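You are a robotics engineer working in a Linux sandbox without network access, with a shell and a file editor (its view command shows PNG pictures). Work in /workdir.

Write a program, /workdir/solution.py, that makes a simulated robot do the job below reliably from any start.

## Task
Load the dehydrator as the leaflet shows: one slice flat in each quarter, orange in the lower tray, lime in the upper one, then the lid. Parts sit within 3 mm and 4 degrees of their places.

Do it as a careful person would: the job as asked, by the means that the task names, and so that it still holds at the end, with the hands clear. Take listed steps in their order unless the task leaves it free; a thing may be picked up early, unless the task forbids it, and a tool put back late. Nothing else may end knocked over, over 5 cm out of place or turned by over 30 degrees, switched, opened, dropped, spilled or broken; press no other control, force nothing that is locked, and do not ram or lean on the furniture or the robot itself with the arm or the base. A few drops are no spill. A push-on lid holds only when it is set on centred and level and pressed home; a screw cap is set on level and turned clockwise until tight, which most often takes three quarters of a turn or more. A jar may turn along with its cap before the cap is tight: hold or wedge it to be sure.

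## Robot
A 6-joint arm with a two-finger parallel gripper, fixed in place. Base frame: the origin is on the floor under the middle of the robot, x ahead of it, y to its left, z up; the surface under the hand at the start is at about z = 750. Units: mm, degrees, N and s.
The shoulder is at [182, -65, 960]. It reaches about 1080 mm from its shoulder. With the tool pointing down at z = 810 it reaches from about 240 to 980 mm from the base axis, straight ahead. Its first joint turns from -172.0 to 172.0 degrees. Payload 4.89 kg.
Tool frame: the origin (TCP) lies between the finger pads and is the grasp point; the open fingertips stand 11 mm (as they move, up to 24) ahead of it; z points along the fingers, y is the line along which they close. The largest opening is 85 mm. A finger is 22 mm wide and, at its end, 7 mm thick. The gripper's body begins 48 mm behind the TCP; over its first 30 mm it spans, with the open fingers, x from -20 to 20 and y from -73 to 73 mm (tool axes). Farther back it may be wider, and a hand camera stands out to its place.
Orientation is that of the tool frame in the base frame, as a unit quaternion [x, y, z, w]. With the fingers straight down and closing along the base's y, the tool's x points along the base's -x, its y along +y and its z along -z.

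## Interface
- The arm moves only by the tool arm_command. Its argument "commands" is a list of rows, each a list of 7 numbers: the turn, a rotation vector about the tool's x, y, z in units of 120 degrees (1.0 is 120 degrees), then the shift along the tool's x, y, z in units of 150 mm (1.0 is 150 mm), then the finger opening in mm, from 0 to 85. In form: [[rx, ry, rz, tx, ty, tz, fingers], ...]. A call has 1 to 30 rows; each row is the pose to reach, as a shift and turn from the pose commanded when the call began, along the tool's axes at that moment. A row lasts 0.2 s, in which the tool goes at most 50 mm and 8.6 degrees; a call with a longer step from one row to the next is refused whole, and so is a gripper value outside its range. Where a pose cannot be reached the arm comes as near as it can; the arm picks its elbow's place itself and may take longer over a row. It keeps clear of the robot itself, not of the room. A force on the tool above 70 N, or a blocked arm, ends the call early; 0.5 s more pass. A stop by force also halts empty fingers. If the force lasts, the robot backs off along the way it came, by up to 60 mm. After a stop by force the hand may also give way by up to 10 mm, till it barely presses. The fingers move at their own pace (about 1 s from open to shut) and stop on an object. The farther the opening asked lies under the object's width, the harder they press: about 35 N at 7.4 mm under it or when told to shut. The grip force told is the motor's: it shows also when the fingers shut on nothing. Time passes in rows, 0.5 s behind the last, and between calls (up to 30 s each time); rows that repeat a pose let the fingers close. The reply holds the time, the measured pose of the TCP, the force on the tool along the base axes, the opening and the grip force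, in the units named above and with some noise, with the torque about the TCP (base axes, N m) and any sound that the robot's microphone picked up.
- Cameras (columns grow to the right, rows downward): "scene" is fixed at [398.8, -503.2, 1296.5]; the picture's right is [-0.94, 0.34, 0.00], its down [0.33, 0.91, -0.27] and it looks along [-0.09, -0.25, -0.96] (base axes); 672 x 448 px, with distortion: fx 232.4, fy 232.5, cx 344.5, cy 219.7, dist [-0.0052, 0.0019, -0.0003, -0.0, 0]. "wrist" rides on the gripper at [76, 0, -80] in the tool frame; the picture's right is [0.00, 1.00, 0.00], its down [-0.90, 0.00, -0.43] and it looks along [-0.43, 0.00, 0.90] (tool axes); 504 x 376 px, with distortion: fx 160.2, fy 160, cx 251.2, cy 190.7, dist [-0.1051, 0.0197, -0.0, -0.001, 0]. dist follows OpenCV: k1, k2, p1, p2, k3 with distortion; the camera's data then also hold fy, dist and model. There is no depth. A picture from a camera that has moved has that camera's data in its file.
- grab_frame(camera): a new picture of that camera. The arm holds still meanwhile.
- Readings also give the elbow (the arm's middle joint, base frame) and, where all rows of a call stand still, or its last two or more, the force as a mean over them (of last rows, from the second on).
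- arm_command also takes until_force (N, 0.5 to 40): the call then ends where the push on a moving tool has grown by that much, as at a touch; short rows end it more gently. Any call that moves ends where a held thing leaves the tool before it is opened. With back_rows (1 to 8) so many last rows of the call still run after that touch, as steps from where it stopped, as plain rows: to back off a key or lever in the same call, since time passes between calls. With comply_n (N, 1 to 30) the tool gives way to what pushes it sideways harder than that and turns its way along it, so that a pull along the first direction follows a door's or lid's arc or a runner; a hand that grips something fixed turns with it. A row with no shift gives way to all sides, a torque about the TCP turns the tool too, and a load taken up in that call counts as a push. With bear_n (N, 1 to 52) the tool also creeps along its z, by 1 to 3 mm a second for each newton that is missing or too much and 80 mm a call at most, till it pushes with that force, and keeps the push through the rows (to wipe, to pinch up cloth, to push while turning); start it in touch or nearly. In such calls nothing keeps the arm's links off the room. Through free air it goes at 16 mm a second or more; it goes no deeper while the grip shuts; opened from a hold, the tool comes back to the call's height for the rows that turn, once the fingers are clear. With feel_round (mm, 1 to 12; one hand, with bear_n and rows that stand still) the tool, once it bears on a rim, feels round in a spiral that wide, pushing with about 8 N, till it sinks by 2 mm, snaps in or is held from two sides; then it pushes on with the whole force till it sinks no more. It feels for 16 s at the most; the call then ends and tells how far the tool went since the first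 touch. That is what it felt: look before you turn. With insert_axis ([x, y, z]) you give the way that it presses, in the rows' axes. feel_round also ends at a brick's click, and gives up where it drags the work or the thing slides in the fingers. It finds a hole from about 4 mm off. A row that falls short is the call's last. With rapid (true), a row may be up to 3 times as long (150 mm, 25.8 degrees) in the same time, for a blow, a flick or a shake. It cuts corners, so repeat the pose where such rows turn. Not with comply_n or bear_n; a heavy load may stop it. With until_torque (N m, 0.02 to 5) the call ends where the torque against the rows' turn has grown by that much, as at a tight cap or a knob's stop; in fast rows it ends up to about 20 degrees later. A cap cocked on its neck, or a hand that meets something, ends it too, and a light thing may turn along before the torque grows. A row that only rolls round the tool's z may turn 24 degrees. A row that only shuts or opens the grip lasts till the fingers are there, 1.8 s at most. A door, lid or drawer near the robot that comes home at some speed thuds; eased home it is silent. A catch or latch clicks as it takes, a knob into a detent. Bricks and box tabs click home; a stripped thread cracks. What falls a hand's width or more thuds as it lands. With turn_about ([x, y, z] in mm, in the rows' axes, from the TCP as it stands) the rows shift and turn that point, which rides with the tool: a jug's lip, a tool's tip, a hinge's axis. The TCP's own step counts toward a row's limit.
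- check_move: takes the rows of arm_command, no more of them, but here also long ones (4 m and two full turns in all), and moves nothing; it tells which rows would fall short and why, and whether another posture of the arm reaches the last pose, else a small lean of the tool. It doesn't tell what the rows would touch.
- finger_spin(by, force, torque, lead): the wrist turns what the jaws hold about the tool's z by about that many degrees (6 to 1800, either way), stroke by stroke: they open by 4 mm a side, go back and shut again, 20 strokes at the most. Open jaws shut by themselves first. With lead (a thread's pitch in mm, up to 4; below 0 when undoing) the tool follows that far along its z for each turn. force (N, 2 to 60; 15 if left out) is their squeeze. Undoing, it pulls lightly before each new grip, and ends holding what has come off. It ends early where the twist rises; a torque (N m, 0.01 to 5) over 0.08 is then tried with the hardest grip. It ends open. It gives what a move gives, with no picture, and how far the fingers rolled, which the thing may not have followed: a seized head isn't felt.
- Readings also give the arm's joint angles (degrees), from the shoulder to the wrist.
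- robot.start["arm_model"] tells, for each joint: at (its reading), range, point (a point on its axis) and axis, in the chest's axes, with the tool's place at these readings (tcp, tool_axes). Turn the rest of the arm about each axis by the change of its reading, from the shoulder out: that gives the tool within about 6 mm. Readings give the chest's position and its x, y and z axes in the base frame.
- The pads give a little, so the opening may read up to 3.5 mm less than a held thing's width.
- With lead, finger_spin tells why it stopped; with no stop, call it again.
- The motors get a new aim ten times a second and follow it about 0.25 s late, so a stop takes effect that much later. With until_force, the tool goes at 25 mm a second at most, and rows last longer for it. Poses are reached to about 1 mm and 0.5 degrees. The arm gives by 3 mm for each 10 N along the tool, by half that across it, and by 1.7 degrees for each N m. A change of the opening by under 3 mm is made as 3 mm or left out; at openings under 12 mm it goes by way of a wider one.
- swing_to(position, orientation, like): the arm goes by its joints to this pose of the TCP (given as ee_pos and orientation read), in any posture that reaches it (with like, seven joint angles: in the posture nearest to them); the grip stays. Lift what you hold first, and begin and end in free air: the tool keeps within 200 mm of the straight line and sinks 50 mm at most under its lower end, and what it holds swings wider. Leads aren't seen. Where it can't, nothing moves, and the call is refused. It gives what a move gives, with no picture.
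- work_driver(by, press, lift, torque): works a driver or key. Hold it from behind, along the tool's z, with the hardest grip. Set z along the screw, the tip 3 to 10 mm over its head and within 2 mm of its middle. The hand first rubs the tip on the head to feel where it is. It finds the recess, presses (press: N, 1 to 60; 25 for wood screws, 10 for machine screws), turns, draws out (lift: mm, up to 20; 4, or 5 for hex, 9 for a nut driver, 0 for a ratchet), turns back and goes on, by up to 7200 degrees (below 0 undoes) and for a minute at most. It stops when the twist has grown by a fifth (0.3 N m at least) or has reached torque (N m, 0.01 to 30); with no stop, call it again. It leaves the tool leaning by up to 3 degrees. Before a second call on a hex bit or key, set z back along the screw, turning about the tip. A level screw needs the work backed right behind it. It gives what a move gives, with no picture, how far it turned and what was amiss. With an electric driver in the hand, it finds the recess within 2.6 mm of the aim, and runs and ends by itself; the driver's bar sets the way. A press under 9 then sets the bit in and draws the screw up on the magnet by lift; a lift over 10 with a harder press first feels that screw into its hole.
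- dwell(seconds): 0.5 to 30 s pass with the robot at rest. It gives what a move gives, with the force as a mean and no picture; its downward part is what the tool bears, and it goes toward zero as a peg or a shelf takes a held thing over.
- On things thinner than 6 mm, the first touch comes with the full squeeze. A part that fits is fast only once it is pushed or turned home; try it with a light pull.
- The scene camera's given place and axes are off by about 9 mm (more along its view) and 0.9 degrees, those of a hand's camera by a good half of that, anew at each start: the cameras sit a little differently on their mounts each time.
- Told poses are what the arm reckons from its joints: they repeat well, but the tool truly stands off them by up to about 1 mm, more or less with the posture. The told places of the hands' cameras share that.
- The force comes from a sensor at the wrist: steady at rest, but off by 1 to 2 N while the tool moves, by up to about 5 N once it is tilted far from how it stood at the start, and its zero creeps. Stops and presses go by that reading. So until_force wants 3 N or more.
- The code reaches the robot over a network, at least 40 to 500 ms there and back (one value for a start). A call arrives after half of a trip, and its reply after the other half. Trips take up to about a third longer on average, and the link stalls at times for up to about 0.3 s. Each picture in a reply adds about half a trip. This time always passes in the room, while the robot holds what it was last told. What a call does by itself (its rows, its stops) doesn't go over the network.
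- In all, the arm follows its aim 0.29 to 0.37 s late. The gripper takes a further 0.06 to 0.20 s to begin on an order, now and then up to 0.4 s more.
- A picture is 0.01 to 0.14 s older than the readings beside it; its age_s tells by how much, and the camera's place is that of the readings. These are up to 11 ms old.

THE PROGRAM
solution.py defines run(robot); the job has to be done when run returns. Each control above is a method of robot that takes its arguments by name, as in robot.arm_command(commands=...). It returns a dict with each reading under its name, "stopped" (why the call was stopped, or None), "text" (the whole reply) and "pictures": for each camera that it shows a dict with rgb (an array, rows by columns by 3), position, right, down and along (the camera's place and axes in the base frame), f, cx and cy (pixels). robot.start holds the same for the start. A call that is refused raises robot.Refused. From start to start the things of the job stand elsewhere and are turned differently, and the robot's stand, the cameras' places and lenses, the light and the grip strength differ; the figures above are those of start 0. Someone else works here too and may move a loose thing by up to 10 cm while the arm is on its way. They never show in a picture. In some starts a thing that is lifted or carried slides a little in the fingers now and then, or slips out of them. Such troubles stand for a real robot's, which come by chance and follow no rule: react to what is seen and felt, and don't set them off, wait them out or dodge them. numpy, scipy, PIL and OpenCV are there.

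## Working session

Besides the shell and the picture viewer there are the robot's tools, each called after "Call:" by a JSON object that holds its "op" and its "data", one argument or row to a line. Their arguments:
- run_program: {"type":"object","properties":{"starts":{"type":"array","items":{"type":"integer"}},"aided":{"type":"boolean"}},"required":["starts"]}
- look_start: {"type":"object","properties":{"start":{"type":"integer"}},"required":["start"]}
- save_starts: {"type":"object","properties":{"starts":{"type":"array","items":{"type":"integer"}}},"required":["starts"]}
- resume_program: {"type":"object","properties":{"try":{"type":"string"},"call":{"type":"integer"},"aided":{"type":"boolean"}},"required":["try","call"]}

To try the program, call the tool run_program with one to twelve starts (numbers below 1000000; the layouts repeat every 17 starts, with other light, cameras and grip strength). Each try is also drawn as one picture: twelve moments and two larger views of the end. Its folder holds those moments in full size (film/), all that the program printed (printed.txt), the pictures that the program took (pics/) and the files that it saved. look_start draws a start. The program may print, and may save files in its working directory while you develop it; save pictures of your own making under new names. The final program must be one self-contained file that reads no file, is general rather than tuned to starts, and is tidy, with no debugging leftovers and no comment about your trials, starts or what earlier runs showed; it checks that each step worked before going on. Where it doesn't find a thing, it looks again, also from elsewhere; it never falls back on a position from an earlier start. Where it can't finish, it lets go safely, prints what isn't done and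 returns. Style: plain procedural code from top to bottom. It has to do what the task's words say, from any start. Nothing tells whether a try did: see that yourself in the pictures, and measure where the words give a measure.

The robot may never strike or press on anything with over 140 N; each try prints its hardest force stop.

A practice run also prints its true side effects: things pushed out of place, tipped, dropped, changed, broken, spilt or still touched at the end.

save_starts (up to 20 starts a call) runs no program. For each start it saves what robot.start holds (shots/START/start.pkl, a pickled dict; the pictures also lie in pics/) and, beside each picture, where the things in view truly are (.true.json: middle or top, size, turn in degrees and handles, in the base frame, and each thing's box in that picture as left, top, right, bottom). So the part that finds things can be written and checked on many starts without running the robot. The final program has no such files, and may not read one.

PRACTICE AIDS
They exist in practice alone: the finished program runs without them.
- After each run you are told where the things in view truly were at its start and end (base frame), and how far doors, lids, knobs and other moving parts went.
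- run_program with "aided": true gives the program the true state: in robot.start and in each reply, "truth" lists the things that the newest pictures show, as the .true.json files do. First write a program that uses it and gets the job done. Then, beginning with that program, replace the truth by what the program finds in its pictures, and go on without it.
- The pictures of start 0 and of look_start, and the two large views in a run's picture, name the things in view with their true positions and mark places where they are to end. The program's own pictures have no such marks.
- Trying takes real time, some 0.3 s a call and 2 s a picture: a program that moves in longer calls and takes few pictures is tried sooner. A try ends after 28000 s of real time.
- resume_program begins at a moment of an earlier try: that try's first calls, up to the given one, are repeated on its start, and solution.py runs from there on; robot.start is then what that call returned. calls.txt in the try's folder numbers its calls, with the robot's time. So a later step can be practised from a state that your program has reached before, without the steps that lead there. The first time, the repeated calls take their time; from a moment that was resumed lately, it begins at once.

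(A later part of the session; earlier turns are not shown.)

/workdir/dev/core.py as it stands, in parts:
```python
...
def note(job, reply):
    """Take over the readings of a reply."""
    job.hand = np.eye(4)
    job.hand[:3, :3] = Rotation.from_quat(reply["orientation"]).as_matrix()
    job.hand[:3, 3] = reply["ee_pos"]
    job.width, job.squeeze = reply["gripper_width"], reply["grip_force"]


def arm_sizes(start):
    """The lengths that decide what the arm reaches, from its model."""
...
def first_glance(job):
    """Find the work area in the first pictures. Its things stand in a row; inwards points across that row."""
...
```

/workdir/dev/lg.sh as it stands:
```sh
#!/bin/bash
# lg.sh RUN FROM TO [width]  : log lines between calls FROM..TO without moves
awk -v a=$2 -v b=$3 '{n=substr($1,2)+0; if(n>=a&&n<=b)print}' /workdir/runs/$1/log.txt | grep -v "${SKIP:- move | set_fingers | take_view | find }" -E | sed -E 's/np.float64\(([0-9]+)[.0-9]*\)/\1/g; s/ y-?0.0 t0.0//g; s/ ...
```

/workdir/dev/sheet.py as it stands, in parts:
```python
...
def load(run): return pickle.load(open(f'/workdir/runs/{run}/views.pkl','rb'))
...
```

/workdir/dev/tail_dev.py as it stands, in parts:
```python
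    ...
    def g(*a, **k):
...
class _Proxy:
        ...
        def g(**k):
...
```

Call:
{"op": "run_program", "data": {
  "starts": [17,18,19,20,21,22,23,24,25,26,27,28],
  "aided": true
}}

```text
start 17: the program ran to its end; ended at 436 s after 272 calls; force stops 0; side effects: none; picture: runs/014_start17/film.png
truly, at the start (base frame, mm): dehydrator base middle [416.0, -730.0, 781.0], turned -174.0 degrees; drying tray middle [629.0, -726.0, 765.0], turned 177.0 degrees; orange slice middle [707.0, -533.0, 767.0], turned -172.0 degrees; orange slice middle [643.0, -543.0, 767.0], turned -132.0 degrees; orange slice middle [578.0, -552.0, 767.0], turned -92.0 degrees; orange slice middle [514.0, -562.0, 767.0], turned -52.0 degrees; drying tray middle [221.0, -712.0, 765.0], turned -179.0 degrees; lime slice middle [418.0, -543.0, 767.0], turned -173.0 degrees; lime slice middle [353.0, -551.0, 767.0], turned -133.0 degrees; lime slice middle [289.0, -559.0, 767.0], turned -93.0 degrees; lime slice middle [224.0, -566.0, 767.0], turned -53.0 degrees; dehydrator lid middle [12.0, -720.0, 765.0], turned -145.0 degrees
truly, at the end (base frame, mm): dehydrator base middle [416.0, -730.0, 781.0], turned -174.0 degrees; drying tray middle [415.0, -730.0, 822.0], turned -174.0 degrees; drying tray middle [415.0, -731.0, 847.0], turned -174.0 degrees; dehydrator lid middle [415.0, -730.0, 872.0], turned -174.0 degrees; draining rack middle [321.0, -555.0, 757.0], turned -173.0 degrees; leaflet middle [386.0, -940.0, 883.0], turned 179.0 degrees; draining rack middle [611.0, -548.0, 757.0], turned -172.0 degrees
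At the upper tray: the tray slipped out of the fingers.
The dehydrator is loaded.

start 18: the program did not end by itself; ended at 0 s after 0 calls; force stops 0; side effects: none; picture: runs/014_start18/film.png
truly, at the start (base frame, mm): dehydrator base middle [415.0, -719.0, 781.0], turned 174.0 degrees; drying tray middle [640.0, -704.0, 765.0], turned -171.0 degrees; orange slice middle [686.0, -535.0, 767.0], turned 176.0 degrees; orange slice middle [622.0, -531.0, 767.0], turned -144.0 degrees; orange slice middle [557.0, -527.0, 767.0], turned -104.0 degrees; orange slice middle [492.0, -523.0, 767.0], turned -64.0 degrees; drying tray middle [209.0, -694.0, 765.0], turned -180.0 degrees; lime slice middle [382.0, -568.0, 767.0], turned 177.0 degrees; lime slice middle [317.0, -565.0, 767.0], turned -143.0 degrees; lime slice middle [252.0, -562.0, 767.0], turned -103.0 degrees; lime slice middle [187.0, -558.0, 767.0], turned -63.0 degrees; dehydrator lid middle [4.0, -657.0, 765.0], turned 111.0 degrees
truly, at the end (base frame, mm): dehydrator base middle [415.0, -719.0, 781.0], turned 174.0 degrees; drying tray middle [640.0, -704.0, 765.0], turned -171.0 degrees; orange slice middle [686.0, -535.0, 767.0], turned 176.0 degrees; orange slice middle [622.0, -531.0, 767.0], turned -144.0 degrees; orange slice middle [557.0, -527.0, 767.0], turned -104.0 degrees; orange slice middle [492.0, -523.0, 767.0], turned -64.0 degrees; drying tray middle [209.0, -694.0, 765.0], turned -180.0 degrees; lime slice middle [382.0, -568.0, 767.0], turned 177.0 degrees; lime slice middle [317.0, -565.0, 767.0], turned -143.0 degrees; lime slice middle [252.0, -562.0, 767.0], turned -103.0 degrees; lime slice middle [187.0, -558.0, 767.0], turned -63.0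 degrees; dehydrator lid middle [4.0, -657.0, 765.0], turned 111.0 degrees

start 19: the program ran to its end; ended at 413 s after 260 calls; force stops 0; side effects: none; picture: runs/014_start19/film.png
truly, at the start (base frame, mm): dehydrator base middle [424.0, -723.0, 781.0], turned 2.0 degrees; drying tray middle [658.0, -698.0, 765.0], turned -174.0 degrees; orange slice middle [651.0, -542.0, 767.0], turned 175.0 degrees; orange slice middle [587.0, -536.0, 767.0], turned -145.0 degrees; orange slice middle [522.0, -530.0, 767.0], turned -105.0 degrees; orange slice middle [457.0, -524.0, 767.0], turned -65.0 degrees; drying tray middle [212.0, -721.0, 765.0], turned 173.0 degrees; lime slice middle [328.0, -582.0, 767.0], turned 176.0 degrees; lime slice middle [263.0, -577.0, 767.0], turned -144.0 degrees; lime slice middle [198.0, -572.0, 767.0], turned -104.0 degrees; lime slice middle [134.0, -567.0, 767.0], turned -64.0 degrees; dehydrator lid middle [-36.0, -612.0, 765.0], turned -71.0 degrees; draining rack middle [231.0, -575.0, 757.0], turned 176.0 degrees; draining rack middle [554.0, -533.0, 757.0], turned 175.0 degrees
truly, at the end (base frame, mm): dehydrator lid middle [423.0, -722.0, 872.0], turned -88.0 degrees; leaflet middle [449.0, -941.0, 883.0], turned -177.0 degrees; draining rack middle [554.0, -533.0, 757.0], turned 175.0 degrees; draining rack middle [231.0, -575.0, 757.0], turned 176.0 degrees
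The dehydrator is loaded.

start 20: the program ran to its end; ended at 449 s after 254 calls; force stops 0; side effects: none; picture: runs/014_start20/film.png
truly, at the start (base frame, mm): dehydrator base middle [435.0, -732.0, 781.0], turned 176.0 degrees; drying tray middle [678.0, -705.0, 765.0], turned 98.0 degrees; orange slice middle [651.0, -546.0, 767.0], turned 179.0 degrees; orange slice middle [586.0, -545.0, 767.0], turned -141.0 degrees; orange slice middle [521.0, -544.0, 767.0], turned -101.0 degrees; orange slice middle [456.0, -543.0, 767.0], turned -61.0 degrees; drying tray middle [219.0, -720.0, 765.0], turned 172.0 degrees; lime slice middle [354.0, -566.0, 767.0], turned -178.0 degrees; lime slice middle [289.0, -569.0, 767.0], turned -138.0 degrees; lime slice middle [224.0, -571.0, 767.0], turned -98.0 degrees; lime slice middle [159.0, -573.0, 767.0], turned -58.0 degrees; dehydrator lid middle [-2.0, -708.0, 765.0], turned -36.0 degrees; tea towel middle [-511.0, -561.0, 911.0], its own corners [[-745.0, -896.0, 911.0], [-282.0, -892.0, 912.0], [-274.0, -230.0, 911.0], [-737.0, -235.0, 911.0]], 100% lying open
truly, at the end (base frame, mm): dehydrator base middle [435.0, -732.0, 781.0], turned 176.0 degrees; drying tray middle [435.0, -733.0, 822.0], turned 86.0 degrees; dehydrator lid middle [434.0, -733.0, 872.0], turned -5.0 degrees; leaflet middle [417.0, -945.0, 883.0], turned 180.0 degrees; draining rack middle [257.0, -570.0, 757.0], turned -178.0 degrees; draining rack middle [553.0, -544.0, 757.0], turned 179.0 degrees
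The dehydrator is loaded.

start 21: the program ran to its end; ended at 202 s after 130 calls; force stops 0; side effects: none; picture: runs/014_start21/film.png
truly, at the start (base frame, mm): dehydrator base middle [407.0, -724.0, 781.0], turned -179.0 degrees; drying tray middle [609.0, -744.0, 765.0], turned 178.0 degrees; orange slice middle [718.0, -572.0, 767.0], turned -180.0 degrees; orange slice middle [653.0, -572.0, 767.0], turned -140.0 degrees; orange slice middle [588.0, -572.0, 767.0], turned -100.0 degrees; orange slice middle [523.0, -572.0, 767.0], turned -60.0 degrees; drying tray middle [186.0, -724.0, 765.0], turned -175.0 degrees; lime slice middle [418.0, -585.0, 767.0], turned 169.0 degrees; lime slice middle [355.0, -572.0, 767.0], turned -151.0 degrees; lime slice middle [291.0, -560.0, 767.0], turned -111.0 degrees; lime slice middle [227.0, -547.0, 767.0], turned -71.0 degrees; dehydrator lid middle [-13.0, -744.0, 765.0], turned 93.0 degrees; draining rack middle [323.0, -566.0, 757.0], turned 169.0 degrees
truly, at the end (base frame, mm): dehydrator base middle [407.0, -724.0, 781.0], turned -179.0 degrees; drying tray middle [407.0, -726.0, 822.0], turned -179.0 degrees; orange slice middle [449.0, -768.0, 817.0], turned 136.0 degrees; orange slice middle [367.0, -767.0, 817.0], turned -93.0 degrees; orange slice middle [588.0, -572.0, 767.0], turned -100.0 degrees; orange slice middle [523.0, -572.0, 767.0], turned -60.0 degrees; drying tray middle [186.0, -724.0, 765.0], turned -175.0 degrees; lime slice middle [418.0, -585.0, 767.0], turned 169.0 degrees; lime slice middle [291.0, -560.0, 767.0], turned -111.0 degrees; lime slice middle [227.0, -547.0, 767.0], turned -71.0 degrees; dehydrator lid middle [-13.0, -744.0, 765.0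], turned 93.0 degrees; leaflet middle [441.0, -941.0, 883.0], turned -179.0 degrees; draining rack middle [323.0, -566.0, 757.0], turned 169.0 degrees; draining rack middle [620.0, -572.0, 757.0], turned -180.0 degrees
At the orange slices: the fingers met something on their way to the orange.
At the orange slices: the fingers met something on their way to the orange.
At the orange slices: the fingers met something on their way to the orange.
At the orange slices: the fingers met something on their way to the orange.
Not done: the orange slices, the upper tray, the lime slices, the lid

start 22: the program ran to its end; ended at 392 s after 258 calls; force stops 0; side effects: none; picture: runs/014_start22/film.png
truly, at the start (base frame, mm): dehydrator base middle [416.0, -728.0, 781.0], turned -179.0 degrees; drying tray middle [618.0, -723.0, 765.0], turned -178.0 degrees; orange slice middle [714.0, -539.0, 767.0], turned -174.0 degrees; orange slice middle [649.0, -546.0, 767.0], turned -134.0 degrees; orange slice middle [585.0, -552.0, 767.0], turned -94.0 degrees; orange slice middle [520.0, -559.0, 767.0], turned -54.0 degrees; drying tray middle [225.0, -720.0, 765.0], turned 180.0 degrees; lime slice middle [333.0, -586.0, 767.0], turned 170.0 degrees; lime slice middle [269.0, -575.0, 767.0], turned -150.0 degrees; lime slice middle [205.0, -564.0, 767.0], turned -110.0 degrees; lime slice middle [141.0, -553.0, 767.0], turned -70.0 degrees; dehydrator lid middle [-16.0, -797.0, 765.0], turned 66.0 degrees; draining rack middle [237.0, -570.0, 757.0], turned 170.0 degrees
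truly, at the end (base frame, mm): dehydrator base middle [416.0, -728.0, 781.0], turned -179.0 degrees; drying tray middle [416.0, -729.0, 822.0], turned -179.0 degrees; drying tray middle [416.0, -729.0, 847.0], turned -180.0 degrees; dehydrator lid middle [416.0, -729.0, 872.0], turned 90.0 degrees; leaflet middle [395.0, -939.0, 883.0], turned 178.0 degrees; draining rack middle [238.0, -570.0, 757.0], turned 170.0 degrees; draining rack middle [617.0, -549.0, 757.0], turned -174.0 degrees
The dehydrator is loaded.

start 23: the program ran to its end; ended at 391 s after 256 calls; force stops 0; side effects: none; picture: runs/014_start23/film.png
truly, at the start (base frame, mm): dehydrator base middle [436.0, -715.0, 781.0], turned 178.0 degrees; drying tray middle [640.0, -722.0, 765.0], turned 178.0 degrees; orange slice middle [649.0, -548.0, 767.0], turned -172.0 degrees; orange slice middle [585.0, -557.0, 767.0], turned -132.0 degrees; orange slice middle [521.0, -566.0, 767.0], turned -92.0 degrees; orange slice middle [456.0, -575.0, 767.0], turned -52.0 degrees; drying tray middle [238.0, -695.0, 765.0], turned -172.0 degrees; lime slice middle [361.0, -559.0, 767.0], turned 180.0 degrees; lime slice middle [296.0, -559.0, 767.0], turned -140.0 degrees; lime slice middle [231.0, -559.0, 767.0], turned -100.0 degrees; lime slice middle [166.0, -559.0, 767.0], turned -60.0 degrees; dehydrator lid middle [5.0, -641.0, 765.0], turned 55.0 degrees; draining rack middle [263.0, -559.0, 757.0], turned 180.0 degrees
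truly, at the end (base frame, mm): dehydrator base middle [436.0, -715.0, 781.0], turned 178.0 degrees; drying tray middle [436.0, -716.0, 822.0], turned 178.0 degrees; drying tray middle [436.0, -716.0, 847.0], turned 177.0 degrees; dehydrator lid middle [436.0, -717.0, 872.0], turned 88.0 degrees; leaflet middle [393.0, -931.0, 883.0], turned -179.0 degrees; draining rack middle [265.0, -561.0, 757.0], turned 180.0 degrees; draining rack middle [553.0, -562.0, 757.0], turned -172.0 degrees
The dehydrator is loaded.

start 24: the program did not end by itself; ended at 0 s after 0 calls; force stops 0; side effects: none; picture: runs/014_start24/film.png
truly, at the start (base frame, mm): dehydrator base middle [328.0, -768.0, 781.0], turned -175.0 degrees; drying tray middle [563.0, -767.0, 765.0], turned -179.0 degrees; orange slice middle [597.0, -591.0, 767.0], turned -175.0 degrees; orange slice middle [532.0, -597.0, 767.0], turned -135.0 degrees; orange slice middle [467.0, -602.0, 767.0], turned -95.0 degrees; orange slice middle [402.0, -608.0, 767.0], turned -55.0 degrees; drying tray middle [95.0, -777.0, 765.0], turned -171.0 degrees; lime slice middle [303.0, -622.0, 767.0], turned 168.0 degrees; lime slice middle [240.0, -608.0, 767.0], turned -152.0 degrees; lime slice middle [177.0, -594.0, 767.0], turned -112.0 degrees; lime slice middle [113.0, -580.0, 767.0], turned -72.0 degrees; dehydrator lid middle [-131.0, -715.0, 765.0], turned 61.0 degrees; draining rack middle [208.0, -601.0, 757.0], turned 168.0 degrees; draining rack middle [499.0, -600.0, 757.0], turned -175.0 degrees
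truly, at the end (base frame, mm): dehydrator base middle [328.0, -768.0, 781.0], turned -175.0 degrees; drying tray middle [563.0, -767.0, 765.0], turned -179.0 degrees; orange slice middle [597.0, -591.0, 767.0], turned -175.0 degrees; orange slice middle [532.0, -597.0, 767.0], turned -135.0 degrees; orange slice middle [467.0, -602.0, 767.0], turned -95.0 degrees; orange slice middle [402.0, -608.0, 767.0], turned -55.0 degrees; drying tray middle [95.0, -777.0, 765.0], turned -171.0 degrees; lime slice middle [303.0, -622.0, 767.0], turned 168.0 degrees; lime slice middle [240.0, -608.0, 767.0], turned -152.0 degrees; lime slice middle [177.0, -594.0, 767.0], turned -112.0 degrees; lime slice middle [113.0, -580.0, 767.0], turned -72.0 degrees; dehydrator lid middle [-131.0, -715.0, 765.0], turned 61.0 degrees; draining rack middle [208.0, -601.0, 757.0], turned 168.0 degrees; draining rack middle [499.0, -600.0, 757.0], turned -175.0 degrees

start 25: the program ran to its end; ended at 371 s after 257 calls; force stops 0; side effects: none; picture: runs/014_start25/film.png
truly, at the start (base frame, mm): dehydrator base middle [445.0, -731.0, 781.0], turned 174.0 degrees; drying tray middle [707.0, -710.0, 765.0], turned 95.0 degrees; orange slice middle [703.0, -558.0, 767.0], turned 179.0 degrees; orange slice middle [638.0, -557.0, 767.0], turned -141.0 degrees; orange slice middle [573.0, -556.0, 767.0], turned -101.0 degrees; orange slice middle [508.0, -554.0, 767.0], turned -61.0 degrees; drying tray middle [199.0, -708.0, 765.0], turned 10.0 degrees; lime slice middle [361.0, -563.0, 767.0], turned 179.0 degrees; lime slice middle [296.0, -562.0, 767.0], turned -141.0 degrees; lime slice middle [231.0, -560.0, 767.0], turned -101.0 degrees; lime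 slice middle [166.0, -559.0, 767.0], turned -61.0 degrees; dehydrator lid middle [-39.0, -682.0, 765.0], turned -158.0 degrees; draining rack middle [263.0, -561.0, 757.0], turned 179.0 degrees
truly, at the end (base frame, mm): dehydrator base middle [445.0, -731.0, 781.0], turned 174.0 degrees; drying tray middle [445.0, -732.0, 822.0], turned 84.0 degrees; drying tray middle [445.0, -732.0, 847.0], turned -6.0 degrees; dehydrator lid middle [446.0, -732.0, 872.0], turned 173.0 degrees; leaflet middle [420.0, -941.0, 883.0], turned 180.0 degrees; draining rack middle [263.0, -561.0, 757.0], turned 179.0 degrees; draining rack middle [605.0, -556.0, 757.0], turned 179.0 degrees
The dehydrator is loaded.

start 26: the program ran to its end; ended at 395 s after 256 calls; force stops 0; side effects: none; picture: runs/014_start26/film.png
truly, at the start (base frame, mm): dehydrator base middle [432.0, -725.0, 781.0], turned -178.0 degrees; drying tray middle [640.0, -731.0, 765.0], turned -83.0 degrees; orange slice middle [715.0, -582.0, 767.0], turned 171.0 degrees; orange slice middle [650.0, -572.0, 767.0], turned -149.0 degrees; orange slice middle [586.0, -562.0, 767.0], turned -109.0 degrees; orange slice middle [522.0, -552.0, 767.0], turned -69.0 degrees; drying tray middle [218.0, -720.0, 765.0], turned -167.0 degrees; lime slice middle [377.0, -575.0, 767.0], turned 175.0 degrees; lime slice middle [312.0, -569.0, 767.0], turned -145.0 degrees; lime slice middle [247.0, -564.0, 767.0], turned -105.0 degrees; lime slice middle [182.0, -558.0, 767.0], turned -65.0 degrees; dehydrator lid middle [-28.0, -675.0, 765.0], turned 140.0 degrees; tea towel middle [-511.0, -561.0, 911.0], its own corners [[-745.0, -896.0, 911.0], [-282.0, -892.0, 912.0], [-274.0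, -230.0, 911.0], [-737.0, -235.0, 911.0]], 100% lying open
truly, at the end (base frame, mm): dehydrator base middle [432.0, -725.0, 781.0], turned -178.0 degrees; drying tray middle [431.0, -726.0, 822.0], turned -88.0 degrees; drying tray middle [431.0, -727.0, 847.0], turned -177.0 degrees; dehydrator lid middle [432.0, -727.0, 872.0], turned -177.0 degrees; leaflet middle [420.0, -941.0, 883.0], turned 180.0 degrees; draining rack middle [278.0, -566.0, 757.0], turned 176.0 degrees; draining rack middle [618.0, -567.0, 757.0], turned 171.0 degrees
The dehydrator is loaded.

start 27: the program ran to its end; ended at 514 s after 258 calls; force stops 0; side effects: none; picture: runs/014_start27/film.png
truly, at the start (base frame, mm): dehydrator base middle [469.0, -780.0, 781.0], turned -179.0 degrees; drying tray middle [705.0, -789.0, 765.0], turned -177.0 degrees; orange slice middle [724.0, -630.0, 767.0], turned 169.0 degrees; orange slice middle [661.0, -618.0, 767.0], turned -151.0 degrees; orange slice middle [597.0, -606.0, 767.0], turned -111.0 degrees; orange slice middle [533.0, -594.0, 767.0], turned -71.0 degrees; drying tray middle [265.0, -764.0, 765.0], turned 177.0 degrees; lime slice middle [411.0, -628.0, 767.0], turned 175.0 degrees; lime slice middle [346.0, -622.0, 767.0], turned -145.0 degrees; lime slice middle [282.0, -616.0, 767.0], turned -105.0 degrees; lime slice middle [217.0, -611.0, 767.0], turned -65.0 degrees; dehydrator lid middle [38.0, -708.0, 765.0], turned -43.0 degrees; draining rack middle [314.0, -619.0, 757.0], turned 175.0 degrees
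truly, at the end (base frame, mm): dehydrator base middle [469.0, -780.0, 781.0], turned -179.0 degrees; drying tray middle [469.0, -781.0, 822.0], turned -179.0 degrees; drying tray middle [469.0, -781.0, 847.0], turned -179.0 degrees; dehydrator lid middle [469.0, -781.0, 872.0], turned 1.0 degrees; leaflet middle [469.0, -992.0, 883.0], turned 179.0 degrees; draining rack middle [313.0, -619.0, 757.0], turned 175.0 degrees; draining rack middle [629.0, -612.0, 757.0], turned 169.0 degrees
The dehydrator is loaded.

start 28: the program ran to its end; ended at 501 s after 278 calls; force stops 0; side effects: none; picture: runs/014_start28/film.png
truly, at the start (base frame, mm): dehydrator base middle [361.0, -721.0, 781.0], turned 176.0 degrees; drying tray middle [580.0, -721.0, 765.0], turned 167.0 degrees; orange slice middle [597.0, -575.0, 767.0], turned 167.0 degrees; orange slice middle [533.0, -559.0, 767.0], turned -153.0 degrees; orange slice middle [470.0, -544.0, 767.0], turned -113.0 degrees; orange slice middle [407.0, -529.0, 767.0], turned -73.0 degrees; drying tray middle [175.0, -720.0, 765.0], turned 180.0 degrees; lime slice middle [277.0, -542.0, 767.0], turned -175.0 degrees; lime slice middle [213.0, -547.0, 767.0], turned -135.0 degrees; lime slice middle [148.0, -553.0, 767.0], turned -95.0 degrees; lime slice middle [83.0, -559.0, 767.0], turned -55.0 degrees; dehydrator lid middle [-21.0, -745.0, 765.0], turned 101.0 degrees; draining rack middle [502.0, -552.0, 757.0], turned 167.0 degrees; draining rack middle [180.0, -550.0, 757.0], turned -175.0 degrees
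truly, at the end (base frame, mm): dehydrator base middle [361.0, -721.0, 781.0], turned 176.0 degrees; drying tray middle [360.0, -723.0, 822.0], turned 177.0 degrees; drying tray middle [361.0, -722.0, 847.0], turned 177.0 degrees; dehydrator lid middle [361.0, -722.0, 872.0], turned 87.0 degrees; draining rack middle [180.0, -550.0, 757.0], turned -175.0 degrees; leaflet middle [389.0, -939.0, 883.0], turned 179.0 degrees; draining rack middle [502.0, -552.0, 757.0], turned 167.0 degrees
The dehydrator is loaded.
```

```bash
cd /workdir/runs; for s in 18 24; do ls -la 014_start$s; cat 014_start$s/printed.txt 014_start$s/log.txt 014_start$s/calls.txt; done; free -m; nproc; cat /sys/fs/cgroup/memory.max /sys/fs/cgroup/memory.events 2>/dev/null; dmesg 2>/dev/null | tail -5; ulimit -a | grep -E "mem|proc"
```

```text
total 1028
drwxr-xr-x  4 agent agent   4096 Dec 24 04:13 .
drwxr-xr-x 43 agent agent   4096 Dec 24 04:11 ..
drwxr-xr-x  2 agent agent   4096 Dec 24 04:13 film
-rw-r--r--  1 agent agent 975146 Jan  1  1970 film.png
-rw-r--r--  1 agent agent      0 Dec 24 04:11 log.txt
drwxr-xr-x  2 agent agent   4096 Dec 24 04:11 pics
-rw-r--r--  1 agent agent      0 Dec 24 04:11 printed.txt
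-rw-r--r--  1 agent agent  53899 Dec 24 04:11 solution.py
total 984
drwxr-xr-x  4 agent agent   4096 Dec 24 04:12 .
drwxr-xr-x 43 agent agent   4096 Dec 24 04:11 ..
drwxr-xr-x  2 agent agent   4096 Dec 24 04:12 film
-rw-r--r--  1 agent agent 930470 Jan  1  1970 film.png
-rw-r--r--  1 agent agent      0 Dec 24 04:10 log.txt
drwxr-xr-x  2 agent agent   4096 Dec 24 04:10 pics
-rw-r--r--  1 agent agent      0 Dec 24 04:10 printed.txt
-rw-r--r--  1 agent agent  53899 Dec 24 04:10 solution.py
               total        used        free      shared  buff/cache   available
Mem:            3984         446        2750          13        1014        3537
Swap:              0           0           0
2
max locked memory           (kbytes, -l) 8192
max memory size             (kbytes, -m) unlimited
max user processes                  (-u) 15873
virtual memory              (kbytes, -v) unlimitedcat: 014_start18/calls.txt: No such file or directory
cat: 014_start24/calls.txt: No such file or directory
```

```bash
cd /workdir/dev; SKIP=" take_view | find | follow_stack " ./lg.sh 014_start21 84 108 220
```

```text
[84 145s] set_fingers [54.5] -> None 
[85 147s] move [(366.3,-766.4,863.3 y46.2 t0.1) 7.0] -> False at (366.5,-766.7,862.9 y46.2 t0.1) w54.2 F0.1
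[85 147s] put_slice [(366.3,-768.1,813.9 y1.1 t0.0) (366.3,-768.1,832.9 y46.1 t0.0)] -> None 
[86 148s] move [(366.5,-766.7,878.9 y46.2 t0.1) 45.0] -> False at (366.4,-766.7,878.5 y45.6 t0.1) w85.0 F0.1
[87 149s] move [(363.1,-771.5,941.9 y46.2 t0.0) 45.0] -> False at (362.6,-772.3,942.2 y46.7 t0.6) w85.0 F0.1
[88 149s] TRUTH [('orange', 366, -766, 817, -93, 0)]
[88 149s] check_stack [] -> view24 [base(406.8,-726.3,749.9 y1.1 t0.0)q0.97 tray(406.5,-726.7,806.9 y1.0 t0.0)q0.90]
[88 149s] spot [orange (449.3,-771.4,813.9) 15 [813.9] 1] -> [orange(448.4,-768.8,814.0 y0.0 t0.1)q0.92] 
[88 149s] spot [orange (364.5,-768.7,813.9) 15 [813.9] 1] -> [orange(366.5,-767.7,814.0 y0.0 t0.1)q0.92] 
[88 149s] check_slices [orange] -> [[(364.9,-686.2,813.9 y1.0 t0.0) (448.4,-766.7,813.9 y1.0 t0.0) (446.9,-684.7,813.9 y1.0 t0.0)] [orange(448.4,-768.8,814.0 y0.0 t0.1)q0.92]] [base(406.8,-726.3,749.9 y1.1 t0.0)q0.97 tra
[89 151s] move [(404.8,-815.0,910.0 y46.7 t0.0) 45.0] -> False at (404.7,-815.1,910.6 y46.6 t0.2) w85.0 F0.1
[90 151s] spot [orange (448.4,-768.8,814.0 y0.0 t0.1) 20 [813.9] 5] -> [orange(448.8,-768.8,815.1 y0.0 t2.4)q0.90] 
[91 152s] move [(334.3,-744.3,901.1 y46.6 t0.0) 45.0] -> False at (334.6,-743.8,900.9 y46.7 t0.5) w85.0 F0.1
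[92 152s] second_look [orange(448.8,-768.8,815.1 y0.0 t2.4)q0.90] -> orange(448.6,-768.8,813.9)q0.91 
[92 152s] examine [orange(448.4,-768.8,814.0 y0.0 t0.1)q0.92] -> orange(448.6,-768.8,813.9)q0.91 
[92 152s] plan [orange(448.6,-768.8,813.9)q0.91 (448.4,-766.7,813.9 y1.0 t0.0)] -> cost 57.2 pick (448.6,-768.8,832.9 y-45.0 t0.0) place (448.4,-766.7,832.9 y-44.0 t0.0) open 56.0 
[93 158s] move [(448.6,-768.8,878.9 y-45.0 t0.0) 45.0] -> False at (448.9,-769.5,878.3 y-45.0 t0.7) w56.6 F0.0
[94 159s] move [(448.6,-768.8,860.9 y-45.0 t0.0)] -> False at (448.3,-768.7,860.9 y-45.0 t0.0) w56.6 F0.1
[96 161s] move [(448.6,-768.8,831.2 y-45.0 t0.0) 4.0] -> True at (448.4,-768.6,841.0 y-45.0 t0.1) w56.6 F0.0 feel
[96 161s] pick [orange(448.6,-768.8,813.9)q0.91 cost 57.2 pick (448.6,-768.8,832.9 y-45.0 t0.0) place (448.4,-766.7,832.9 y-44.0 t0.0) open 56.0] TROUBLE the fingers met something on their way to the orange
[96 161s] fill_tray [orange] TROUBLE the fingers met something on their way to the orange
[97 162s] move [(448.4,-768.6,878.9 y-45.0 t0.1) 15.0] -> False at (448.9,-768.7,878.7 y-45.0 t0.1) w56.6 F0.1
[97 162s] let_go [] -> None 
[98 164s] move [(362.4,-682.5,941.9 y-45.0 t0.0) 45.0] -> False at (361.9,-681.8,941.9 y-45.0 t0.3) w85.0 F0.0
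[99 164s] TRUTH [('orange', 367, -767, 817, -93, 0)]
[99 164s] check_stack [] -> view28 [base(406.8,-726.3,749.9 y1.1 t0.0)q0.97 tray(406.3,-726.9,806.9 y1.1 t0.0)q0.90]
[99 164s] spot [orange (449.2,-771.6,813.9) 15 [813.9] 1] -> [orange(448.0,-769.1,814.0 y-0.0 t0.1)q0.83] 
[99 164s] spot [orange (365.1,-768.2,813.9) 15 [813.9] 1] -> [orange(366.5,-768.0,814.0)q0.92] 
[99 164s] check_slices [orange] -> [[(364.7,-686.4,813.9 y1.1 t0.0) (448.3,-766.8,813.9 y1.1 t0.0) (446.7,-684.8,813.9 y1.1 t0.0)] [orange(448.0,-769.1,814.0 y-0.0 t0.1)q0.83]] [base(406.8,-726.3,749.9 y1.1 t0.0)q0.97 tr
[100 165s] move [(403.1,-724.2,910.0 y-45.0 t0.0) 45.0] -> False at (403.5,-724.5,909.6 y-45.0 t0.1) w85.0 F0.0
[101 165s] spot [orange (448.0,-769.1,814.0 y-0.0 t0.1) 20 [813.9] 5] -> [orange(449.0,-769.1,815.1 y-0.1 t5.4)q0.90] 
[102 167s] move [(333.4,-652.5,901.1 y-45.0 t0.0) 45.0] -> False at (332.9,-652.0,901.0 y-45.0 t0.3) w85.0 F0.0
[103 167s] second_look [orange(449.0,-769.1,815.1 y-0.1 t5.4)q0.90] -> orange(448.7,-769.2,813.9)q0.90 
[103 167s] examine [orange(448.0,-769.1,814.0 y-0.0 t0.1)q0.83] -> orange(448.7,-769.2,813.9)q0.90 
[103 167s] plan [orange(448.7,-769.2,813.9)q0.90 (448.3,-766.8,813.9 y1.1 t0.0)] -> cost 57.5 pick (448.7,-769.2,832.9 y-45.0 t0.0) place (448.3,-766.8,832.9 y-43.9 t0.0) open 56.0 
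[104 171s] move [(448.7,-769.2,878.9 y-45.0 t0.0) 45.0] -> False at (449.0,-769.5,878.0 y-45.0 t0.3) w56.6 F0.0
[105 172s] move [(448.7,-769.2,860.9 y-45.0 t0.0)] -> False at (448.7,-769.6,861.1 y-45.0 t0.3) w56.6 F0.1
[107 174s] move [(448.7,-769.2,831.2 y-45.0 t0.0) 4.0] -> True at (449.2,-769.5,849.6 y-45.1 t0.1) w56.6 F0.0 feel
[107 174s] pick [orange(448.7,-769.2,813.9)q0.90 cost 57.5 pick (448.7,-769.2,832.9 y-45.0 t0.0) place (448.3,-766.8,832.9 y-43.9 t0.0) open 56.0] TROUBLE the fingers met something on their way to the orange
[107 174s] fill_tray [orange] TROUBLE the fingers met something on their way to the orange
[108 175s] move [(449.2,-769.5,878.9 y-45.1 t0.1) 15.0] -> False at (449.0,-769.2,878.9 y-45.1 t0.1) w56.6 F0.0
[108 175s] let_go [] -> None 
```

```bash
cd /workdir/dev; SKIP=" take_view | find | follow_stack " ./lg.sh 014_start21 52 68 200; cat > t_place.py <<'EOF'
import re,glob,sys,numpy as np
rows=[]
P=r'\(([-\d.]+),([-\d.]+),([-\d.]+) y([-\d.]+) t([-\d.]+)\)'
for f in sorted(sum([glob.glob('/workdir/runs/%s_start*/log.txt'%r) for r in sys.argv[1:]],[])):
    pend=None
    for l in open(f):
        if '] move ' in l and 'feel' in l: g,a=[np.array(x,float) for x in re.findall(P,l)]
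        if '] see_in_hand' in l: inh=np.array(re.search(r'in hand \[(.*)\]',l).group(1).split(),float)
        if '] put_slice' in l and 'TROUBLE' not in l:
            t,h=[np.array(x,float) for x in re.findall(P,l)]; pend=(t,h,g,a,inh)
        if pend and re.search(r'\] spot \[(orange|lime).* 15 ',l):
            m=re.findall(P,l.split('->')[1])
            if m:
                s=np.array(m[0],float); t,h,g,a,inh=pend
                if np.hypot(*(s-t)[:2])<10:
                    c,sn=np.cos(np.radians(h[3])),np.sin(np.radians(h[3])); R=np.array([[c,sn],[-sn,c]])
                    rows.append([int(re.search(r'start(\d+)',f).group(1)),'lime' in l,*(R@(s-t)[:2]),*(R@(a-g)[:2]),a[2]-g[2]-4,*inh,h[4]]); pend=None
R=np.array(rows,float); np.set_printoptions(linewidth=200,precision=2,suppress=True)
print(len(R),'cols: start lime ex ey armx army gap inx iny inz lean'); print(R.mean(0)); print(R.std(0))
print('norm q',np.quantile(np.hypot(R[:,2],R[:,3]),[.5,.9,.97,1]))
print(R[np.hypot(R[:,2],R[:,3])>1.55])
print(np.corrcoef(R[:,1:].T)[1:3])
for s in np.unique(R[:,0]): print(int(s),R[R[:,0]==s][:,[2,3,6,7,8]].mean(0),end='; ')
EOF
python3 t_place.py 013 014
cat > t_mem.py <<'EOF'
from core import *
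import pickle,resource,time
st=pickle.load(open('/workdir/shots/1/start.pkl','rb'))
job=SimpleNamespace(robot=SimpleNamespace(start=st),arm=arm_sizes(st),table=750.0); note(job,st)
print(resource.getrusage(0).ru_maxrss/1e3); t=time.time(); first_glance(job); print(resource.getrusage(0).ru_maxrss/1e3,time.time()-t,job.middle[:3,3],job.inwards)
EOF
python3 t_mem.py
```

```text
[52 98s] move [(718.1,-573.0,810.9)] -> False at (718.5,-573.8,812.1 y0.2 t0.4) w62.0 F0.1
[54 100s] move [(718.1,-573.0,779.9) 4.0] -> False at (717.9,-572.8,779.7 y-0.3 t0.3) w62.0 F0.1 feel
[55 101s] move [(718.1,-573.0,782.9)] -> False at (717.8,-572.9,782.7 y0.2 t0.4) w62.0 F0.0
[56 103s] set_fingers [47.0] -> None 
[57 104s] move [(718.2,-573.6,794.7 y0.2 t0.1) 4.0] -> False at (718.4,-573.3,794.8 y0.2 t0.1) w49.1 F5.0
[57 104s] pick [orange(718.1,-573.0,763.9)q0.99 cost 10.5 pick (718.1,-573.0,782.9) place (448.3,-766.7,832.9 y-43.9 t0.0) open 62.0] -> None 
[58 106s] move [(718.4,-573.3,878.9 y0.2 t0.1) 25.0] -> False at (718.1,-573.2,878.9 y0.2 t0.1) w49.1 F4.4
[59 110s] move [(447.9,-767.1,878.9 y-43.9 t0.0) 25.0] -> False at (447.9,-767.0,878.5 y-44.0 t0.2) w49.1 F5.2
[60 110s] TRUTH [('orange', 448, -766, 863, 136, 0)]
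[60 110s] spot [tray (406.4,-726.6,806.9 y1.0 t0.0) 110 [806.9] 1] -> [tray(406.4,-726.2,806.2 y1.0 t0.0)q0.68] 
[60 110s] see_in_hand [view18] -> None orange(448.0,-766.1,859.8 y-44.3 t4.1) in hand [-0.5 -0.8 18.7]
[61 111s] move [(448.3,-767.4,862.6 y-43.9 t0.0) 10.0] -> False at (448.3,-767.8,862.2 y-44.0 t0.3) w49.1 F4.6
[62 114s] move [(448.3,-767.4,828.6 y-43.9 t0.0) 3.0] -> True at (448.5,-768.0,835.2 y-43.9 t0.0) w49.1 F4.9 feel
[63 115s] set_fingers [54.5] -> None 
[64 117s] move [(448.5,-768.0,863.2 y-43.9 t0.0) 7.0] -> False at (448.5,-767.7,863.2 y-43.9 t0.0) w55.0 F0.0
[64 117s] put_slice [(448.3,-766.7,813.9 y1.1 t0.0) (448.3,-766.7,832.9 y-43.9 t0.0)] -> None 
[65 119s] move [(448.5,-767.7,878.9 y-43.9 t0.0) 45.0] -> False at (448.5,-767.8,879.3 y-43.9 t0.0) w85.0 F0.0
[66 120s] move [(361.4,-683.4,941.9 y-43.9 t0.0) 45.0] -> False at (360.4,-683.1,941.3 y-43.9 t0.2) w85.0 F0.0
[67 120s] TRUTH [('orange', 448, -768, 817, 136, 0)]
[67 120s] check_stack [] -> view19 [base(406.8,-726.3,749.9 y1.1 t0.0)q0.97 tray(406.4,-726.5,806.9 y1.0 t0.0)q0.90]
[67 120s] spot [orange (449.1,-771.3,813.9) 15 [813.9] 1] -> [orange(448.0,-768.5,814.0 y-0.0 t0.1)q0.85] 
[67 120s] check_slices [orange] -> [[(366.3,-768.1,813.9 y1.1 t0.0) (364.8,-686.2,813.9 y1.1 t0.0) (446.8,-684.7,813.9 y1.1 t0.0)] []] [base(406.8,-726.3,749.9 y1.1 t0.0)q0.97 tray(406.4,-726.5,806.9 
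[68 122s] move [(598.4,-542.5,878.9 y-28.9 t0.0) 45.0] -> False at (598.7,-541.6,878.9 y-29.1 t0.1) w85.0 F0.1
149 cols: start lime ex ey armx army gap inx iny inz lean
[15.12  0.5  -0.2  -0.18  0.   -0.1   1.84  0.08  0.02 20.1   0.2 ]
[8.92 0.5  0.71 0.58 0.4  0.32 0.83 0.86 0.93 1.06 1.46]
norm q [0.64 1.49 1.98 3.33]
[[ 1.    1.    3.28  0.58 -0.52 -0.48 -1.5  -3.   -0.7  24.    0.  ]
 [13.    1.   -1.54  0.25 -0.65 -0.17  1.8   0.7   0.6  20.4   0.  ]
 [ 4.    0.   -1.01 -1.68 -0.28 -0.14  1.2   0.9  -0.4  20.1   0.  ]
 [ 4.    1.   -1.69  0.73 -0.42  0.29  0.    0.3   1.1  22.5   0.  ]
 [ 6.    1.   -2.1  -0.65 -0.55 -0.31  1.8   2.1  -0.4  20.5   0.  ]
 [19.    1.   -1.98 -0.08 -0.62  0.51  2.3   1.3  -1.3  19.9   0.  ]
 [20.    0.    1.43  0.75  1.04  0.29  1.8  -1.1   1.2  19.5   0.  ]
 [21.    0.    1.03 -1.51  0.56 -0.29  2.6  -0.5  -0.8  18.7   0.  ]
 [27.    0.   -0.3  -1.55 -0.15 -0.42  2.4   0.4   0.8  19.3   0.  ]
 [28.    0.   -2.44  0.55  0.11  0.43  2.4   2.3   0.6  19.    0.  ]
 [28.    1.   -1.71 -1.03 -0.38 -0.73  2.4   0.7  -0.4  20.2   0.  ]]
[[-0.2   1.    0.02  0.4  -0.07 -0.04 -0.48  0.08 -0.09 -0.04]
 [ 0.02  0.02  1.   -0.09  0.43 -0.08 -0.18  0.28  0.09 -0.04]]
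1 [ 0.43 -0.1   1.22  0.16 -0.99]; 2 [-0.02 -0.16  1.95  0.16 -0.86]; 4 [-0.37 -0.55  1.46  0.29  0.47]; 5 [ 0.05 -0.28  1.86  0.04 -0.12]; 6 [-0.6  -0.34  1.43  0.18  0.57]; 9 [-0.16 -0.37  1.67  0.57  0.24]; 11 [ 0.11 -0.18  2.19 -0.08 -0.2 ]; 13 [-0.47 -0.03  2.05  0.6   0.44]; 14 [-0.04 -0.08  1.66 -0.41  0.84]; 17 [-0.48  0.45  1.75  0.03 -0.52]; 19 [-0.43 -0.49  2.41  0.45 -0.84]; 20 [ 0.16 -0.24  2.16 -0.75  1.04]; 21 [ 0.73 -0.69  2.1  -0.8   0.  ]; 22 [ 0.01 -0.03  1.83  0.19  0.41]; 23 [-0.02  0.17  1.64 -0.3   0.49]; 25 [-0.06  0.22  2.21 -0.11  0.  ]; 26 [-1.04 -0.33  1.8   0.62 -1.2 ]; 27 [-0.42 -0.43  1.71 -0.44  0.7 ]; 28 [-0.51 -0.29  2.09  0.44  0.06]; 81.924
540.72 4.252573490142822 [ 417.9 -689.7  750. ] [-0.03650533 -0.99933346  0.        ]
```

```bash
cd /workdir/dev; grep -n -B5 -A6 "left the tool" ../runs/014_start17/log.txt | cut -c1-220; grep -h -B4 -A3 "left the tool" ../runs/013_start2/log.txt ../runs/009_start2/log.txt | grep -E "move|STOP|TRUTH" | cut -c1-200; echo; grep -h "see_in_hand" ../runs/01[34]_start*/log.txt | grep -E "tray|lid" | sed -E 's/.*None (tray|lid).* (t[0-9.]+)\) in hand/\1 \2/' | awk '{t=substr($2,2)+0; if(t>0.9)print}'
```

```text
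239-[138 231s] move [(221.3,-710.8,784.5 y-4.1 t0.0) 4.0] -> False at (221.6,-711.0,784.2 y-4.2 t0.2) w48.3 F0.1 feel
240-[139 232s] move [(221.3,-710.8,787.2 y-4.1 t0.0)] -> False at (220.4,-710.7,787.7 y-4.2 t0.2) w48.3 F0.0
241-[140 234s] set_fingers [0] -> None 
242-[141 235s] move [(220.4,-710.7,799.6 y-4.2 t0.2) 4.0] -> False at (220.6,-710.6,798.9 y-4.2 t0.3) w29.7 F27.7
243-[141 235s] pick [tray(221.3,-710.8,750.2 y0.9 t0.0)q0.99 cost 2.0 pick (221.3,-710.8,787.2 y-4.1 t0.0) place (416.0,-729.7,868.7 y0.6 t0.0) open 48.0] -> None 
244:[142 237s] STOPPED stopped in row 4: the held thing left the tool; the commanded pose is now the measured one
245-[142 237s] move [(220.6,-710.6,892.3 y-4.2 t0.3) 25.0] TROUBLE the tray slipped out of the fingers
246-[142 237s] put_part [(416.0,-729.7,831.7 y5.6 t0.0) (416.0,-729.7,868.7 y0.6 t0.0)] TROUBLE the tray slipped out of the fingers
247-[142 237s] add_part [tray] TROUBLE the tray slipped out of the fingers
248-[143 238s] set_fingers [42.0] -> None 
249-[144 239s] move [(220.4,-710.7,878.7 y-4.2 t0.3) 15.0] -> False at (220.5,-710.7,879.2 y-4.2 t0.2) w41.6 F0.0
250-[144 239s] let_go [] -> None 
[33 68s] move [(658.2,-698.1,788.5 y0.7 t6.0)] -> False at (657.6,-698.1,788.6 y0.4 t5.8) w48.0 F0.2
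[35 71s] move [(657.8,-697.9,800.7 y0.2 t5.8) 4.0] -> False at (658.0,-697.9,800.6 y0.2 t5.8) w29.4 F39.4
[36 72s] STOPPED stopped in row 3: the held thing left the tool; the commanded pose is now the measured one
[36 72s] move [(658.0,-697.9,868.1 y0.2 t5.8) 25.0] TROUBLE the tray slipped out of the fingers
[203 298s] move [(264.1,-577.6,781.3 y-5.1 t0.0) 4.0] -> False at (263.9,-578.1,781.9 y-5.2 t0.3) w56.1 F0.0 feel
[204 298s] move [(264.1,-577.6,784.5 y-5.1 t0.0)] -> False at (264.1,-576.9,784.7 y-5.2 t0.5) w56.1 F0.0
[206 302s] move [(264.1,-577.0,796.8 y-5.2 t0.5) 4.0] -> False at (264.2,-576.9,796.3 y-5.2 t0.5) w43.1 F6.1
[207 303s] STOPPED stopped in row 5: the held thing left the tool; the commanded pose is now the measured one
[207 303s] move [(264.2,-576.9,904.1 y-5.2 t0.5) 25.0] TROUBLE the lime slipped out of the fingers

lid t3.5 [-7.4 -0.6 37.1]
tray t1.5 [-0.7  1.  38.2]
```

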